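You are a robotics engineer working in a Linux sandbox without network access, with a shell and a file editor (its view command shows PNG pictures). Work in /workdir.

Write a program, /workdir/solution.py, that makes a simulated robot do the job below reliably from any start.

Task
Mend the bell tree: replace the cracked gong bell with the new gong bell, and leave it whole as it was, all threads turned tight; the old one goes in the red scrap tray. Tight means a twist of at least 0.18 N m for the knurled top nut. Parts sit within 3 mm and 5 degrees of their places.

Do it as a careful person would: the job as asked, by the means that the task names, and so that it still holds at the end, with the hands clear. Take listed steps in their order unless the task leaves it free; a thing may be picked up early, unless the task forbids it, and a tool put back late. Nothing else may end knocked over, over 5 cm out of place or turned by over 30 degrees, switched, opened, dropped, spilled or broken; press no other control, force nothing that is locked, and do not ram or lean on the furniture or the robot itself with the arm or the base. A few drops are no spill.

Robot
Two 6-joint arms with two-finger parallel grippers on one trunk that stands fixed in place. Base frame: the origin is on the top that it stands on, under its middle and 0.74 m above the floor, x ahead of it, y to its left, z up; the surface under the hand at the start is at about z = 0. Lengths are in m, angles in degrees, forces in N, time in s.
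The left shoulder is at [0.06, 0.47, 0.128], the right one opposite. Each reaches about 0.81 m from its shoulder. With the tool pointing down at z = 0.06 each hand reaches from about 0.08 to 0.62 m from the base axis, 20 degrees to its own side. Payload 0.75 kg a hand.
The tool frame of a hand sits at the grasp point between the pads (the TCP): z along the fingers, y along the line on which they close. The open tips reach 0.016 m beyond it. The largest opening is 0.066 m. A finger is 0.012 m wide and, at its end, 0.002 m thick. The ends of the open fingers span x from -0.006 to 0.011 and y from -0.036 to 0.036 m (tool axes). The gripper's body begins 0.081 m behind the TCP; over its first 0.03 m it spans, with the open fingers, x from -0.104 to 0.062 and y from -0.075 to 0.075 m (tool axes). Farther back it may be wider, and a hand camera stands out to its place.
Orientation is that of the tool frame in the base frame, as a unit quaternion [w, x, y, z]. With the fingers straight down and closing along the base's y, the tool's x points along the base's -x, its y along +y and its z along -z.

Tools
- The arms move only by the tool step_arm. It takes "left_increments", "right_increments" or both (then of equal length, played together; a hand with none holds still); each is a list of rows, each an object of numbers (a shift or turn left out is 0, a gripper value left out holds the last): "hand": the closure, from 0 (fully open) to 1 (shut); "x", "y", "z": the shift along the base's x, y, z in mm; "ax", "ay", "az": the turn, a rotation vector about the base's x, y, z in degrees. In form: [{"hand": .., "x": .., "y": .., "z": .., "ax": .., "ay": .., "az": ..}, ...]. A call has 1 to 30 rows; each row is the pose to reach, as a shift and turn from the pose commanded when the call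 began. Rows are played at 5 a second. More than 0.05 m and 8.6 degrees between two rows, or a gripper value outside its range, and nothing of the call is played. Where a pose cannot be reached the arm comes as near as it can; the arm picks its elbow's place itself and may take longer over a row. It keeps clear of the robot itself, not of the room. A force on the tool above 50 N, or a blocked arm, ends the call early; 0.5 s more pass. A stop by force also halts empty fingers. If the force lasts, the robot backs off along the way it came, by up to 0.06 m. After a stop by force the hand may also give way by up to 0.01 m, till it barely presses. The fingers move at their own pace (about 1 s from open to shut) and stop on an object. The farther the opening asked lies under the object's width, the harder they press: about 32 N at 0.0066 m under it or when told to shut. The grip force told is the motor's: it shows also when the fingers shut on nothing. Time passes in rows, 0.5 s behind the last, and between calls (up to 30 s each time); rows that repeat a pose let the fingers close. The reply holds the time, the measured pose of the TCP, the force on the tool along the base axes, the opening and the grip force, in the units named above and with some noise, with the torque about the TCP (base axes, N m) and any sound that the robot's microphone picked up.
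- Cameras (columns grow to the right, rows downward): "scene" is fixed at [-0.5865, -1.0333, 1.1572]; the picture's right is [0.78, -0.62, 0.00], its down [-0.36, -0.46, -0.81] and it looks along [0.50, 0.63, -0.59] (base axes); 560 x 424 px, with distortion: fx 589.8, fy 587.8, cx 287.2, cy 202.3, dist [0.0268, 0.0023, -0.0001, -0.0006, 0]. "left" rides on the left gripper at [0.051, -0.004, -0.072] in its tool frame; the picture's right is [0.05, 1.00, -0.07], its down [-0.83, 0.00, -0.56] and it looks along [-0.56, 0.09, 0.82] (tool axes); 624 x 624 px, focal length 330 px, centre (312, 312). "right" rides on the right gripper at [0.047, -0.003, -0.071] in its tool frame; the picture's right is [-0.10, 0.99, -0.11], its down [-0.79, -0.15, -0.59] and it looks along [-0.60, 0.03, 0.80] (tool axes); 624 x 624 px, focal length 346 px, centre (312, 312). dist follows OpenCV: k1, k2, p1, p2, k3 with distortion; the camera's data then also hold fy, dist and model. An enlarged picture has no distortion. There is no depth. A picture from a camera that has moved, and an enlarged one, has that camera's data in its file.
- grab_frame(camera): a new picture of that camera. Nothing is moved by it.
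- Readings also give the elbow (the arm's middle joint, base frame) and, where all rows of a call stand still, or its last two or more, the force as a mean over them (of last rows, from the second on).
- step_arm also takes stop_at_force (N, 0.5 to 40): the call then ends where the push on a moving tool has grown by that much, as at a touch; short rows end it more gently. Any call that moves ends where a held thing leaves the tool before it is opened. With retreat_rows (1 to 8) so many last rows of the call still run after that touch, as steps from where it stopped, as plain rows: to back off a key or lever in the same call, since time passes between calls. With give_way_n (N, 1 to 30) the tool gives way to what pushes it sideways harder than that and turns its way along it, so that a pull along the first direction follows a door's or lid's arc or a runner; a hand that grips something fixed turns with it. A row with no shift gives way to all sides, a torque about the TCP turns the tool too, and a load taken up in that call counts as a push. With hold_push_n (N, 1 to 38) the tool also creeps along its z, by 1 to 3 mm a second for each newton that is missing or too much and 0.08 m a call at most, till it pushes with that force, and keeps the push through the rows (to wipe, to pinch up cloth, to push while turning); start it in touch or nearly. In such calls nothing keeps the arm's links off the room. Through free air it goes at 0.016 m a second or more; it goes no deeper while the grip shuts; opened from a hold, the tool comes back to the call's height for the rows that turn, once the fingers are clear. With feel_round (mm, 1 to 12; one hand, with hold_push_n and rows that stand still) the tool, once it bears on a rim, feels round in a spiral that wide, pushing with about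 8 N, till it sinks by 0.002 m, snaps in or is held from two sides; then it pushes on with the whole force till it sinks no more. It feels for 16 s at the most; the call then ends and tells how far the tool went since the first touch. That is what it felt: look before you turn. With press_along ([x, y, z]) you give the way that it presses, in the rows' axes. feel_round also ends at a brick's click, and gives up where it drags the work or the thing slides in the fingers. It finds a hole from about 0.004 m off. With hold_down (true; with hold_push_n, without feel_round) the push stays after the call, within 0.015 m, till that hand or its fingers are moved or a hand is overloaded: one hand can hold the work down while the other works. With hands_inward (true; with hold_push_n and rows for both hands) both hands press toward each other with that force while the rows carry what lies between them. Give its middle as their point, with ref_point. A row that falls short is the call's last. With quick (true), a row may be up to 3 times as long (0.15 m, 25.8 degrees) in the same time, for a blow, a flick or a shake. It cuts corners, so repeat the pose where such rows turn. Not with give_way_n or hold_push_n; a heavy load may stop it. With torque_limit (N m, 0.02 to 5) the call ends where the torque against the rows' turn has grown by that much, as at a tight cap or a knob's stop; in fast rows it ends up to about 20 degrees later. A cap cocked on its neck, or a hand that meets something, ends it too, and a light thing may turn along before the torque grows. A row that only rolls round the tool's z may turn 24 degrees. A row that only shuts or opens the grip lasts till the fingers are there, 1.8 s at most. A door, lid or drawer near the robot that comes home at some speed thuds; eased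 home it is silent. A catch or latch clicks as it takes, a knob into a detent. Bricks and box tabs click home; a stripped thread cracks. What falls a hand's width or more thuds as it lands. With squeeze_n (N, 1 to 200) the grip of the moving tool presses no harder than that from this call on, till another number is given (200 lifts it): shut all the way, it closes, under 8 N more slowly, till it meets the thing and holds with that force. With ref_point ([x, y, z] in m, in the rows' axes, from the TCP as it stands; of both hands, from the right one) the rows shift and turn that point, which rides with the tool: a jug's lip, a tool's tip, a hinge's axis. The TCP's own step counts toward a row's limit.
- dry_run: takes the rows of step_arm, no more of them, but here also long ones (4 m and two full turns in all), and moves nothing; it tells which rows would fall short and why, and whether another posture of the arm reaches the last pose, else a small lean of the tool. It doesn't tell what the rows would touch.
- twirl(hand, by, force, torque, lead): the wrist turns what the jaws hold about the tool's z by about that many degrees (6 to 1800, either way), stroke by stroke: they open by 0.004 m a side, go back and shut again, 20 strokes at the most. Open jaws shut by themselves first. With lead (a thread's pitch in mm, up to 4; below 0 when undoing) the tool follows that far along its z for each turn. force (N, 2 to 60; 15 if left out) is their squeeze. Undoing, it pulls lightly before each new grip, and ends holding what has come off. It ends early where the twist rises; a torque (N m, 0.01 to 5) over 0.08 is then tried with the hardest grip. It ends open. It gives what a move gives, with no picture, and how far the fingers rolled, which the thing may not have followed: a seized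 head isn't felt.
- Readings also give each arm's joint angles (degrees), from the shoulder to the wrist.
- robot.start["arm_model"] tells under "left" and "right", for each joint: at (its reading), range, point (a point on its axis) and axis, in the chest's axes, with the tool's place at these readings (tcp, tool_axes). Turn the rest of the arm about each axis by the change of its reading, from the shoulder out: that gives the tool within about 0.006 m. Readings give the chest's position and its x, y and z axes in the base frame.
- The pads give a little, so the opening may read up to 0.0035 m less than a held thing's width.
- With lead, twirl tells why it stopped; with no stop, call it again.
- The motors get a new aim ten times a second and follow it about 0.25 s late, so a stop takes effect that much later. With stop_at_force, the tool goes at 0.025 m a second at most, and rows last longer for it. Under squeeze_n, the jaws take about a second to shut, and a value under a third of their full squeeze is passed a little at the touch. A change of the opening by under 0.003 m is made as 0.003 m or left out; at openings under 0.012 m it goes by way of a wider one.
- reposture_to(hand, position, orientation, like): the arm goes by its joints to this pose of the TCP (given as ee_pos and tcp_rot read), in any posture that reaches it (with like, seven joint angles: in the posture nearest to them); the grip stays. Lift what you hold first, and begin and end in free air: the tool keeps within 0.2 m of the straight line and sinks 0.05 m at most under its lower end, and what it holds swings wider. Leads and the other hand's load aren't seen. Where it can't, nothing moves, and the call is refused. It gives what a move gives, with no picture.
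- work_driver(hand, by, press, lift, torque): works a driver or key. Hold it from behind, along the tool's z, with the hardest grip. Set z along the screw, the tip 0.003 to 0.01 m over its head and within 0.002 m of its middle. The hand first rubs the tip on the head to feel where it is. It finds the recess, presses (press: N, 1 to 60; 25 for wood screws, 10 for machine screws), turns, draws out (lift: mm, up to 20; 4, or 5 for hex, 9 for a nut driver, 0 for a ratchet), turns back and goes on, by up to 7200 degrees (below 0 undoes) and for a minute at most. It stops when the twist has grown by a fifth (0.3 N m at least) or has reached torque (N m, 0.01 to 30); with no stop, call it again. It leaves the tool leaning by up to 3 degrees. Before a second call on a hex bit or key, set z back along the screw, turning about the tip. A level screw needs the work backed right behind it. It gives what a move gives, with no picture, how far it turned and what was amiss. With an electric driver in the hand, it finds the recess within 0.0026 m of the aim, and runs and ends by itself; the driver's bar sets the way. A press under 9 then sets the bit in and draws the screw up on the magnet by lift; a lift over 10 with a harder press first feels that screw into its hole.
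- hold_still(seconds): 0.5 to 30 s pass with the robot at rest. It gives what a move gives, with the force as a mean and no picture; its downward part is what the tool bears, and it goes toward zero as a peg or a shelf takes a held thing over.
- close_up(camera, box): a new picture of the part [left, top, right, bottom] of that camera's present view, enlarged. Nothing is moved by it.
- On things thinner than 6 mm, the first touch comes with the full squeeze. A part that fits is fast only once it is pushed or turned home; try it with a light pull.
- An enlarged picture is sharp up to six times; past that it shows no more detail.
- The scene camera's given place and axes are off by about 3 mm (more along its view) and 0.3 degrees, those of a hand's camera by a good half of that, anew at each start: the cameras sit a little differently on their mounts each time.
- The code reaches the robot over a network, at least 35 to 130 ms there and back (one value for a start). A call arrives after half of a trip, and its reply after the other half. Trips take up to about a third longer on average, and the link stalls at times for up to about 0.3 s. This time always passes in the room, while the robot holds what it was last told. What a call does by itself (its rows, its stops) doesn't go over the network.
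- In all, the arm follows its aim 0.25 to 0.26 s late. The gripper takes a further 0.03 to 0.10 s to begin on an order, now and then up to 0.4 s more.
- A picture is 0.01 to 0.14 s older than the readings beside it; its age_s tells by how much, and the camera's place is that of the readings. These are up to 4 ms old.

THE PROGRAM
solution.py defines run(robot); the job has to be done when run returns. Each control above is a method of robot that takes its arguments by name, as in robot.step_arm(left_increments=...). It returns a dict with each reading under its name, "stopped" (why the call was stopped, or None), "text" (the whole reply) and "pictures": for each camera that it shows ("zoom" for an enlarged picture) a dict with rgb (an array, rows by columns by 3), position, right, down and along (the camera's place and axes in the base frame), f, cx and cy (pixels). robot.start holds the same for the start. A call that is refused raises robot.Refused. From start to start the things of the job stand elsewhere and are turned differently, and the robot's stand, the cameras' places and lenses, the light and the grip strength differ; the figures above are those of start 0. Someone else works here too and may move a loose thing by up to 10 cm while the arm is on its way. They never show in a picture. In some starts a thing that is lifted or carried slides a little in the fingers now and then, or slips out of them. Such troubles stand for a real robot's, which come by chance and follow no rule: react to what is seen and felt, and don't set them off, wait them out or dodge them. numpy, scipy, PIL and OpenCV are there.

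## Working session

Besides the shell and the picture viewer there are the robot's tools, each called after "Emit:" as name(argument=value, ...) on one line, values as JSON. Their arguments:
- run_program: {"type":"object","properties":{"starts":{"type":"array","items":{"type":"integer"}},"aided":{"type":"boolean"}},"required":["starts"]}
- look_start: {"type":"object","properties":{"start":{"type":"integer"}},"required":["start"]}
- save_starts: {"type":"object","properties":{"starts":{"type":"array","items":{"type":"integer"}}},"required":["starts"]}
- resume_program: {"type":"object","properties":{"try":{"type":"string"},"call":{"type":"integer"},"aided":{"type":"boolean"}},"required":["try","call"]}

Start 0 reads:
clock: 0.0
left_ee_pos: [0.3004, 0.4695, 0.3242]
left_tcp_rot: [-0.007, 0.0, 1.0, 0.001]
left_ft_force: [0.3, 1.2, -0.2]
left_wrist_torque: [0.02, -0.01, -0.01]
left_gripper_width: 0.066
left_grip_force: 0.1
left_joint angles: [0.2, -19.1, 0.0, 91.1, -0.1, 108.9, 0.1]
left_elbow: [0.0182, 0.47, 0.4312]
right_ee_pos: [0.2818, -0.2132, 0.3257]
right_tcp_rot: [-0.005, -0.002, 1.0, -0.006]
right_ft_force: [0.6, 0.3, -0.8]
right_wrist_torque: [0.02, -0.04, -0.01]
right_gripper_width: 0.066
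right_grip_force: 0.0
right_joint angles: [49.2, -0.1, 0.0, 71.2, 0.0, 109.8, 49.0]
right_elbow: [0.0979, -0.426, 0.4279]
chest position: [0.0, 0.0, 0.1279]
chest axes: [[1.0, -0.0002, 0.0], [0.0002, 1.0, 0.0], [0.0, 0.0, 1.0]]
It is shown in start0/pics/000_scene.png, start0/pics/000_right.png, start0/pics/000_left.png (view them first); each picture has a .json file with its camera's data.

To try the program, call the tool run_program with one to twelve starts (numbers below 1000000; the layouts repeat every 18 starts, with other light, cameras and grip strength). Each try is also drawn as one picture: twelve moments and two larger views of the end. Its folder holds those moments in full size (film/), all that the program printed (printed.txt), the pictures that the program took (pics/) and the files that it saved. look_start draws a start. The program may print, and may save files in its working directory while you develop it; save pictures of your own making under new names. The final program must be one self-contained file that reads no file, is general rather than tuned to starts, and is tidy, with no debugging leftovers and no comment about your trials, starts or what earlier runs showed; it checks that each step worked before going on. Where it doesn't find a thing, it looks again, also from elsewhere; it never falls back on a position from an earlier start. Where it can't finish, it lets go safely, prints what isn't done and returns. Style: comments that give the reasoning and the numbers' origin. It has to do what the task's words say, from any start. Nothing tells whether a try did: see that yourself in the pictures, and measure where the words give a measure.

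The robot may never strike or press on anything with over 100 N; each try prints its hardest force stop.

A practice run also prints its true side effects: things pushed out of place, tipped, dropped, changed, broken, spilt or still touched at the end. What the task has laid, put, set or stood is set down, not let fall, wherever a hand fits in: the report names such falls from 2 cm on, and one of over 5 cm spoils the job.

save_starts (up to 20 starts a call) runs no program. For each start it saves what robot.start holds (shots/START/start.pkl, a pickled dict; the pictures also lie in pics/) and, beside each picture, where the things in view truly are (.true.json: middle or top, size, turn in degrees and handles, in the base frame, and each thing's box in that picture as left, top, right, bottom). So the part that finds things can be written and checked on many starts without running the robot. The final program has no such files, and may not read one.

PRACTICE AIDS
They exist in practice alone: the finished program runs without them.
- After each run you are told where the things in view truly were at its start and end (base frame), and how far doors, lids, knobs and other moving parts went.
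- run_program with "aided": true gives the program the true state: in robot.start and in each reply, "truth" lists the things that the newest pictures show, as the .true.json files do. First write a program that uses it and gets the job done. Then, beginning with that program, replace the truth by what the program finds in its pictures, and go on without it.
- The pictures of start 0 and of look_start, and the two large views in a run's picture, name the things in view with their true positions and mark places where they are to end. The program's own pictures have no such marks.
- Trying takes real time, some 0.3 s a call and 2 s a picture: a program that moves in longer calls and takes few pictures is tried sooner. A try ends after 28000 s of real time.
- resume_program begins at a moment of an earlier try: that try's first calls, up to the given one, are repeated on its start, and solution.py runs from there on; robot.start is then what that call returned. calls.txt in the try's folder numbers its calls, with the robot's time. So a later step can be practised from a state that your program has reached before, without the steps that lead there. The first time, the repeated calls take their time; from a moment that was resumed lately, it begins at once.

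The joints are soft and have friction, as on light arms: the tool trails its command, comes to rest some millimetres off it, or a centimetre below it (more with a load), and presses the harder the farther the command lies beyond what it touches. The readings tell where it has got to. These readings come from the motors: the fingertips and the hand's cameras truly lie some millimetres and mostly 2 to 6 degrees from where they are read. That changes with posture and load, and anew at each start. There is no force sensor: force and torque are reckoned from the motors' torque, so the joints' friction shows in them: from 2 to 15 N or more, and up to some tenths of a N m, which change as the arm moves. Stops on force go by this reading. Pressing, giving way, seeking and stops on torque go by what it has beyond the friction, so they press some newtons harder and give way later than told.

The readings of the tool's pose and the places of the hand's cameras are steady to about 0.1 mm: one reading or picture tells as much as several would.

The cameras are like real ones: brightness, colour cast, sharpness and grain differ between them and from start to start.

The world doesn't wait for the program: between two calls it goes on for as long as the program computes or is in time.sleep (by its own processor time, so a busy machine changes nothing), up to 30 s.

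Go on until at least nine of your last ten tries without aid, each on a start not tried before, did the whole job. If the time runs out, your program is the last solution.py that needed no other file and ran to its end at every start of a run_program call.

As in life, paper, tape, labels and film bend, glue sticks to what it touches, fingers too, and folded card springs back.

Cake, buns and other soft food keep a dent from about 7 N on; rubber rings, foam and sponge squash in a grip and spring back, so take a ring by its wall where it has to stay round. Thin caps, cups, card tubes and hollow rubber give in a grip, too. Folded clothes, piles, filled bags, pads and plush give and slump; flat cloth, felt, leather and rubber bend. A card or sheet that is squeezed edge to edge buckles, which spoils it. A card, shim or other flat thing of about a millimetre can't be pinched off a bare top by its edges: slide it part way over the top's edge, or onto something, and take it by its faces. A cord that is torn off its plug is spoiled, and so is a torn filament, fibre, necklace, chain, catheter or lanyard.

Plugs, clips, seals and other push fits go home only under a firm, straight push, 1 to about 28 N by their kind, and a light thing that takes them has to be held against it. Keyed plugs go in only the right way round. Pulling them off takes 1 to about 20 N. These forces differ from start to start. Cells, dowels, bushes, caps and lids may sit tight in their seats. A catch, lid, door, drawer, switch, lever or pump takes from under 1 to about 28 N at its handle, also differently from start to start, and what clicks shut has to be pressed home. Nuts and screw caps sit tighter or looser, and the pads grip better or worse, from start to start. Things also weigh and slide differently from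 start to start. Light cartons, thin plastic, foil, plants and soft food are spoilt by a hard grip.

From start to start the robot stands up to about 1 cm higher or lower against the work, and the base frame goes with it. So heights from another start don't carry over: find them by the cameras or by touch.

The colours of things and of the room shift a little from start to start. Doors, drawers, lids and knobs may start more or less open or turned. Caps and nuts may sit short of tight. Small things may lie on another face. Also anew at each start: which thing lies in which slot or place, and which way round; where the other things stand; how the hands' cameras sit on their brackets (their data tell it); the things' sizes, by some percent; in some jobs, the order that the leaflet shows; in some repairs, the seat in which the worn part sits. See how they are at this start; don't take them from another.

```bash
cd /workdir && ls -laR . | head -50 && cat start0/pics/*.json
```

```text
.:
total 16
drwxr-xr-x  4 agent agent 4096 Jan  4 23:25 .
drwxr-xr-x 22 root  root  4096 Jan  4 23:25 ..
drwxr-xr-x  2 agent agent 4096 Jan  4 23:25 pics
drwxr-xr-x  3 agent agent 4096 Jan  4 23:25 start0

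./pics:
total 8
drwxr-xr-x 2 agent agent 4096 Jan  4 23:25 .
drwxr-xr-x 4 agent agent 4096 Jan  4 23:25 ..

./start0:
total 12
drwxr-xr-x 3 agent agent 4096 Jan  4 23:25 .
drwxr-xr-x 4 agent agent 4096 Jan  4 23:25 ..
drwxr-xr-x 2 agent agent 4096 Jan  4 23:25 pics

./start0/pics:
total 1188
drwxr-xr-x 2 agent agent   4096 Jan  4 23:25 .
drwxr-xr-x 3 agent agent   4096 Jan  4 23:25 ..
-rw-r--r-- 1 agent agent    197 Jan  1  1970 000_left.json
-rw-r--r-- 1 agent agent 400272 Jan  1  1970 000_left.png
-rw-r--r-- 1 agent agent    197 Jan  1  1970 000_right.json
-rw-r--r-- 1 agent agent 456435 Jan  1  1970 000_right.png
-rw-r--r-- 1 agent agent    275 Jan  1  1970 000_scene.json
-rw-r--r-- 1 agent agent 334555 Jan  1  1970 000_scene.png
{"position": [0.2507, 0.4653, 0.396], "right": [-0.0491, 0.9962, 0.0717], "down": [0.8336, 0.0014, 0.5525], "along": [0.5502, 0.0869, -0.8304], "f": 329.6, "cx": 312.0, "cy": 312.0, "age_s": 0.113}{"position": [0.2348, -0.2147, 0.3967], "right": [0.0995, 0.9899, 0.1009], "down": [0.7992, -0.14, 0.5845], "along": [0.5927, 0.0225, -0.8051], "f": 346.0, "cx": 312.0, "cy": 312.0, "age_s": 0.117}{"position": [-0.5865, -1.0333, 1.1572], "right": [0.7829, -0.6221, 0.0], "down": [-0.3648, -0.4591, -0.81], "along": [0.5039, 0.6342, -0.5864], "f": 589.8, "cx": 287.2, "cy": 202.3, "fy": 587.8, "dist": [0.0268, 0.0023, -0.0001, -0.0006, 0], "model": "radial", "age_s": 0.1}
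```

View /workdir/start0/pics/000_scene.png

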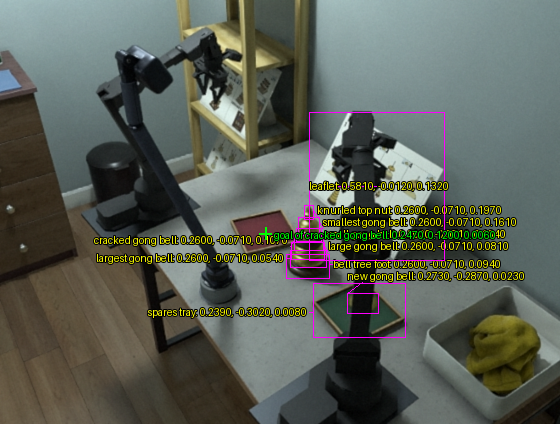

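View /workdir/start0/pics/000_right.png

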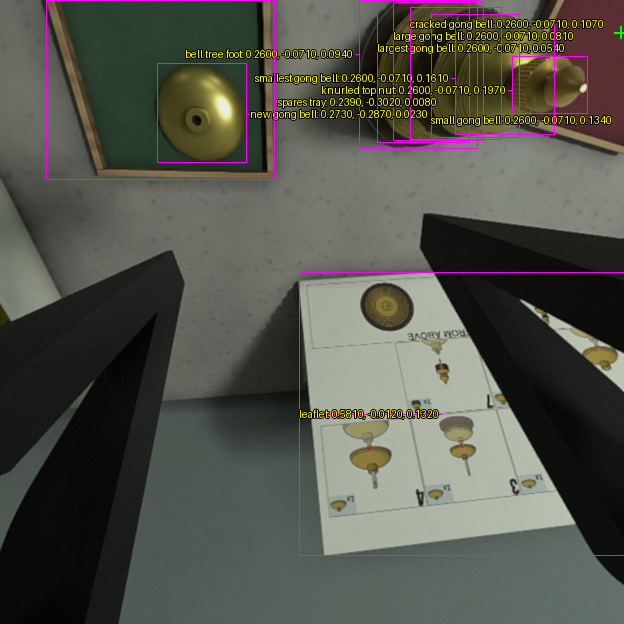

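View /workdir/start0/pics/000_left.png

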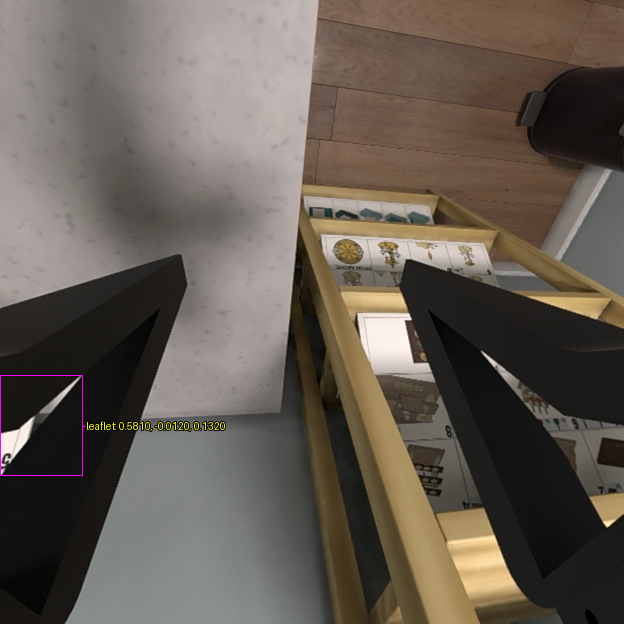

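Emit:
save_starts(starts=[0,1,2,3,4,5,6,7,8,9,10,11,12,13,14,15,16,17])

```text
shots/0: start.pkl, pics/000_scene.true.json, pics/000_right.true.json, pics/000_left.true.json
shots/1: start.pkl, pics/000_scene.true.json, pics/000_right.true.json, pics/000_left.true.json
shots/2: start.pkl, pics/000_scene.true.json, pics/000_right.true.json, pics/000_left.true.json
shots/3: start.pkl, pics/000_scene.true.json, pics/000_right.true.json, pics/000_left.true.json
shots/4: start.pkl, pics/000_scene.true.json, pics/000_right.true.json, pics/000_left.true.json
shots/5: start.pkl, pics/000_scene.true.json, pics/000_right.true.json, pics/000_left.true.json
shots/6: start.pkl, pics/000_scene.true.json, pics/000_right.true.json, pics/000_left.true.json
shots/7: start.pkl, pics/000_scene.true.json, pics/000_right.true.json, pics/000_left.true.json
shots/8: start.pkl, pics/000_scene.true.json, pics/000_right.true.json, pics/000_left.true.json
shots/9: start.pkl, pics/000_scene.true.json, pics/000_right.true.json, pics/000_left.true.json
shots/10: start.pkl, pics/000_scene.true.json, pics/000_right.true.json, pics/000_left.true.json
shots/11: start.pkl, pics/000_scene.true.json, pics/000_right.true.json, pics/000_left.true.json
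shots/12: start.pkl, pics/000_scene.true.json, pics/000_right.true.json, pics/000_left.true.json
shots/13: start.pkl, pics/000_scene.true.json, pics/000_right.true.json, pics/000_left.true.json
shots/14: start.pkl, pics/000_scene.true.json, pics/000_right.true.json, pics/000_left.true.json
shots/15: start.pkl, pics/000_scene.true.json, pics/000_right.true.json, pics/000_left.true.json
shots/16: start.pkl, pics/000_scene.true.json, pics/000_right.true.json, pics/000_left.true.json
shots/17: start.pkl, pics/000_scene.true.json, pics/000_right.true.json, pics/000_left.true.json
```

```bash
cd /workdir && nproc && free -g && python3 -c "import cv2, scipy, numpy, sys; print(cv2.__version__, scipy.__version__, numpy.__version__, sys.version)"; pip list 2>/dev/null | head -50
```

```text
2
               total        used        free      shared  buff/cache   available
Mem:               3           0           3           0           0           3
Swap:              0           0           0
4.12.0 1.16.1 2.3.5 3.13.15 (main, Aug  5 2026, 12:25:43) [GCC 15.3.0]
```

```bash
cd /workdir && cat shots/0/pics/000_scene.true.json; echo; python3 -c "
import pickle
d=pickle.load(open('shots/0/start.pkl','rb'))
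for k,v in d.items():
    if k=='pictures':
        for c,p in v.items(): print(c,{a:(b if a!='rgb' else (b.shape,b.dtype)) for a,b in p.items()})
    else: print(k,':',v)
"
```

```text
{"time_s": 0.0, "things": [{"name": "bell tree foot", "centre": [0.26, -0.071, 0.094], "size": [0.124, 0.124, 0.188], "yaw": -91.0, "tilt": 0, "foot_top_z": [0.0, 0.188], "box": [286, 254, 329, 278]}, {"name": "largest gong bell", "centre": [0.26, -0.071, 0.054], "size": [0.105, 0.105, 0.033], "yaw": -91.0, "tilt": 0, "foot_top_z": [0.037, 0.071], "box": [290, 250, 326, 267]}, {"name": "large gong bell", "centre": [0.26, -0.071, 0.081], "size": [0.094, 0.094, 0.033], "yaw": -91.0, "tilt": 0, "foot_top_z": [0.064, 0.097], "box": [291, 242, 324, 259]}, {"name": "new gong bell", "centre": [0.273, -0.287, 0.023], "size": [0.082, 0.082, 0.033], "yaw": -91.0, "tilt": 0, "foot_top_z": [0.006, 0.04], "box": [347, 293, 378, 313]}, {"name": "small gong bell", "centre": [0.26, -0.071, 0.134], "size": [0.071, 0.071, 0.033], "yaw": -91.0, "tilt": 0, "foot_top_z": [0.117, 0.151], "box": [296, 228, 321, 241]}, {"name": "smallest gong bell", "centre": [0.26, -0.071, 0.161], "size": [0.059, 0.059, 0.033], "yaw": -91.0, "tilt": 0, "foot_top_z": [0.144, 0.177], "box": [298, 217, 319, 233]}, {"name": "knurled top nut", "centre": [0.26, -0.071, 0.197], "size": [0.025, 0.025, 0.038], "yaw": -91.0, "tilt": 0, "foot_top_z": [0.177, 0.216], "box": [304, 205, 313, 219]}, {"name": "cracked gong bell", "centre": [0.26, -0.071, 0.107], "size": [0.082, 0.082, 0.033], "yaw": -91.0, "tilt": 0, "foot_top_z": [0.091, 0.124], "box": [294, 235, 323, 250]}, {"name": "red scrap tray", "top": [0.247, 0.12, 0.006], "size": [0.159, 0.159], "yaw": -108.0}, {"name": "spares tray", "centre": [0.239, -0.302, 0.008], "size": [0.174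, 0.174, 0.017], "yaw": -98.0, "tilt": 0, "foot_top_z": [0.0, 0.017], "box": [313, 283, 405, 337]}, {"name": "leaflet", "centre": [0.581, -0.012, 0.132], "size": [0.42, 0.193, 0.265], "yaw": -94.0, "tilt": 0, "foot_top_z": [0.0, 0.265], "box": [309, 112, 444, 260]}]}
stopped : None
text : clock: 0.0
left_ee_pos: [0.3004, 0.4695, 0.3242]
left_tcp_rot: [-0.007, 0.0, 1.0, 0.001]
left_ft_force: [0.3, 1.2, -0.2]
left_wrist_torque: [0.02, -0.01, -0.01]
left_gripper_width: 0.066
left_grip_force: 0.1
left_joint angles: [0.2, -19.1, 0.0, 91.1, -0.1, 108.9, 0.1]
left_elbow: [0.0182, 0.47, 0.4312]
right_ee_pos: [0.2818, -0.2132, 0.3257]
right_tcp_rot: [-0.005, -0.002, 1.0, -0.006]
right_ft_force: [0.6, 0.3, -0.8]
right_wrist_torque: [0.02, -0.04, -0.01]
right_gripper_width: 0.066
right_grip_force: 0.0
right_joint angles: [49.2, -0.1, 0.0, 71.2, 0.0, 109.8, 49.0]
right_elbow: [0.0979, -0.426, 0.4279]
chest position: [0.0, 0.0, 0.1279]
chest axes: [[1.0, -0.0002, 0.0], [0.0002, 1.0, 0.0], [0.0, 0.0, 1.0]]
clock : 0.0
left_ee_pos : [0.3004, 0.4695, 0.3242]
left_tcp_rot : [-0.007, 0.0, 1.0, 0.001]
left_ft_force : [0.3, 1.2, -0.2]
left_wrist_torque : [0.02, -0.01, -0.01]
left_gripper_width : 0.066
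left_grip_force : 0.1
left_joint angles : [0.2, -19.1, 0.0, 91.1, -0.1, 108.9, 0.1]
left_elbow : [0.0182, 0.47, 0.4312]
right_ee_pos : [0.2818, -0.2132, 0.3257]
right_tcp_rot : [-0.005, -0.002, 1.0, -0.006]
right_ft_force : [0.6, 0.3, -0.8]
right_wrist_torque : [0.02, -0.04, -0.01]
right_gripper_width : 0.066
right_grip_force : 0.0
right_joint angles : [49.2, -0.1, 0.0, 71.2, 0.0, 109.8, 49.0]
right_elbow : [0.0979, -0.426, 0.4279]
chest position : [0.0, 0.0, 0.1279]
chest axes : [[1.0, -0.0002, 0.0], [0.0002, 1.0, 0.0], [0.0, 0.0, 1.0]]
scene {'position': array([-0.5865, -1.0333,  1.1572]), 'right': array([ 0.7829, -0.6221,  0.    ]), 'down': array([-0.3648, -0.4591, -0.81  ]), 'along': array([ 0.5039,  0.6342, -0.5864]), 'f': 589.8, 'cx': 287.2, 'cy': 202.3, 'fy': 587.8, 'dist': array([ 0.0268,  0.0023, -0.0001, -0.0006,  0.    ]), 'model': 'radial', 'age_s': 0.1, 'rgb': ((424, 560, 3), dtype('uint8'))}
right {'position': array([ 0.2348, -0.2147,  0.3967]), 'right': array([0.0995, 0.9899, 0.1009]), 'down': array([ 0.7992, -0.14  ,  0.5845]), 'along': array([ 0.5927,  0.0225, -0.8051]), 'f': 346.0, 'cx': 312.0, 'cy': 312.0, 'age_s': 0.117, 'rgb': ((624, 624, 3), dtype('uint8'))}
left {'position': array([0.2507, 0.4653, 0.396 ]), 'right': array([-0.0491,  0.9962,  0.0717]), 'down': array([0.8336, 0.0014, 0.5525]), 'along': array([ 0.5502,  0.0869, -0.8304]), 'f': 329.6, 'cx': 312.0, 'cy': 312.0, 'age_s': 0.113, 'rgb': ((624, 624, 3), dtype('uint8'))}
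arm_model : {'left': {'at': [0.18, -19.12, 0.01, 91.08, -0.08, 108.92, 0.09], 'range': [[-175.0, 175.0], [-104.0, 70.0], [0.0, 0.0], [2.0, 178.0], [-175.0, 175.0], [-105.0, 126.0], [-175.0, 175.0]], 'point': [[0.06, 0.47, -0.048], [0.06, 0.47, 0.0], [0.06, 0.47, 0.0], [0.018, 0.4701, 0.303], [0.2081, 0.4695, 0.3649], [0.3032, 0.4692, 0.3959], [0.3016, 0.4694, 0.2912]], 'axis': [[0.0, 0.0, -1.0], [0.0032, 1.0, 0.0], [0.0, 0.0, 0.0], [0.0032, 1.0, 0.0], [-0.9508, 0.003, -0.3098], [0.0028, 1.0, 0.0013], [0.0153, -0.0014, 0.9999]], 'slides': [False, False, False, False, False, False, False], 'tcp': [0.3002, 0.4695, 0.1962], 'tool_axes': [[-0.9999, 0.0004, 0.0145], [0.0005, 1.0, 0.0014], [-0.0145, 0.0014, -0.9999]]}, 'right': {'at': [49.18, -0.14, 0.0, 71.22, 0.0, 109.85, 48.96], 'range': [[-175.0, 175.0], [-104.0, 70.0], [0.0, 0.0], [2.0, 178.0], [-175.0, 175.0], [-105.0, 126.0], [-175.0, 175.0]], 'point': [[0.06, -0.47, -0.048], [0.06, -0.47, 0.0], [0.06, -0.47, 0.0], [0.0984, -0.4255, 0.3002], [0.2221, -0.2823, 0.365], [0.284, -0.2107, 0.3974], [0.2828, -0.212, 0.2927]], 'axis': [[0.0, 0.0, 1.0], [-0.7568, 0.6537, 0.0], [0.0, 0.0, 0.0], [-0.7568, 0.6537, 0.0], [0.6184, 0.7159, 0.3242], [-0.7568, 0.6537, 0.0], [-0.0107, -0.0123, -0.9999]], 'slides': [False, False, False, False, False, False, False], 'tcp': [0.2819, -0.2132, 0.1977], 'tool_axes': [[-0.9999, -0.0029, 0.0099], [-0.0031, 0.9999, -0.0123], [-0.0099, -0.0123, -0.9999]]}}
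```

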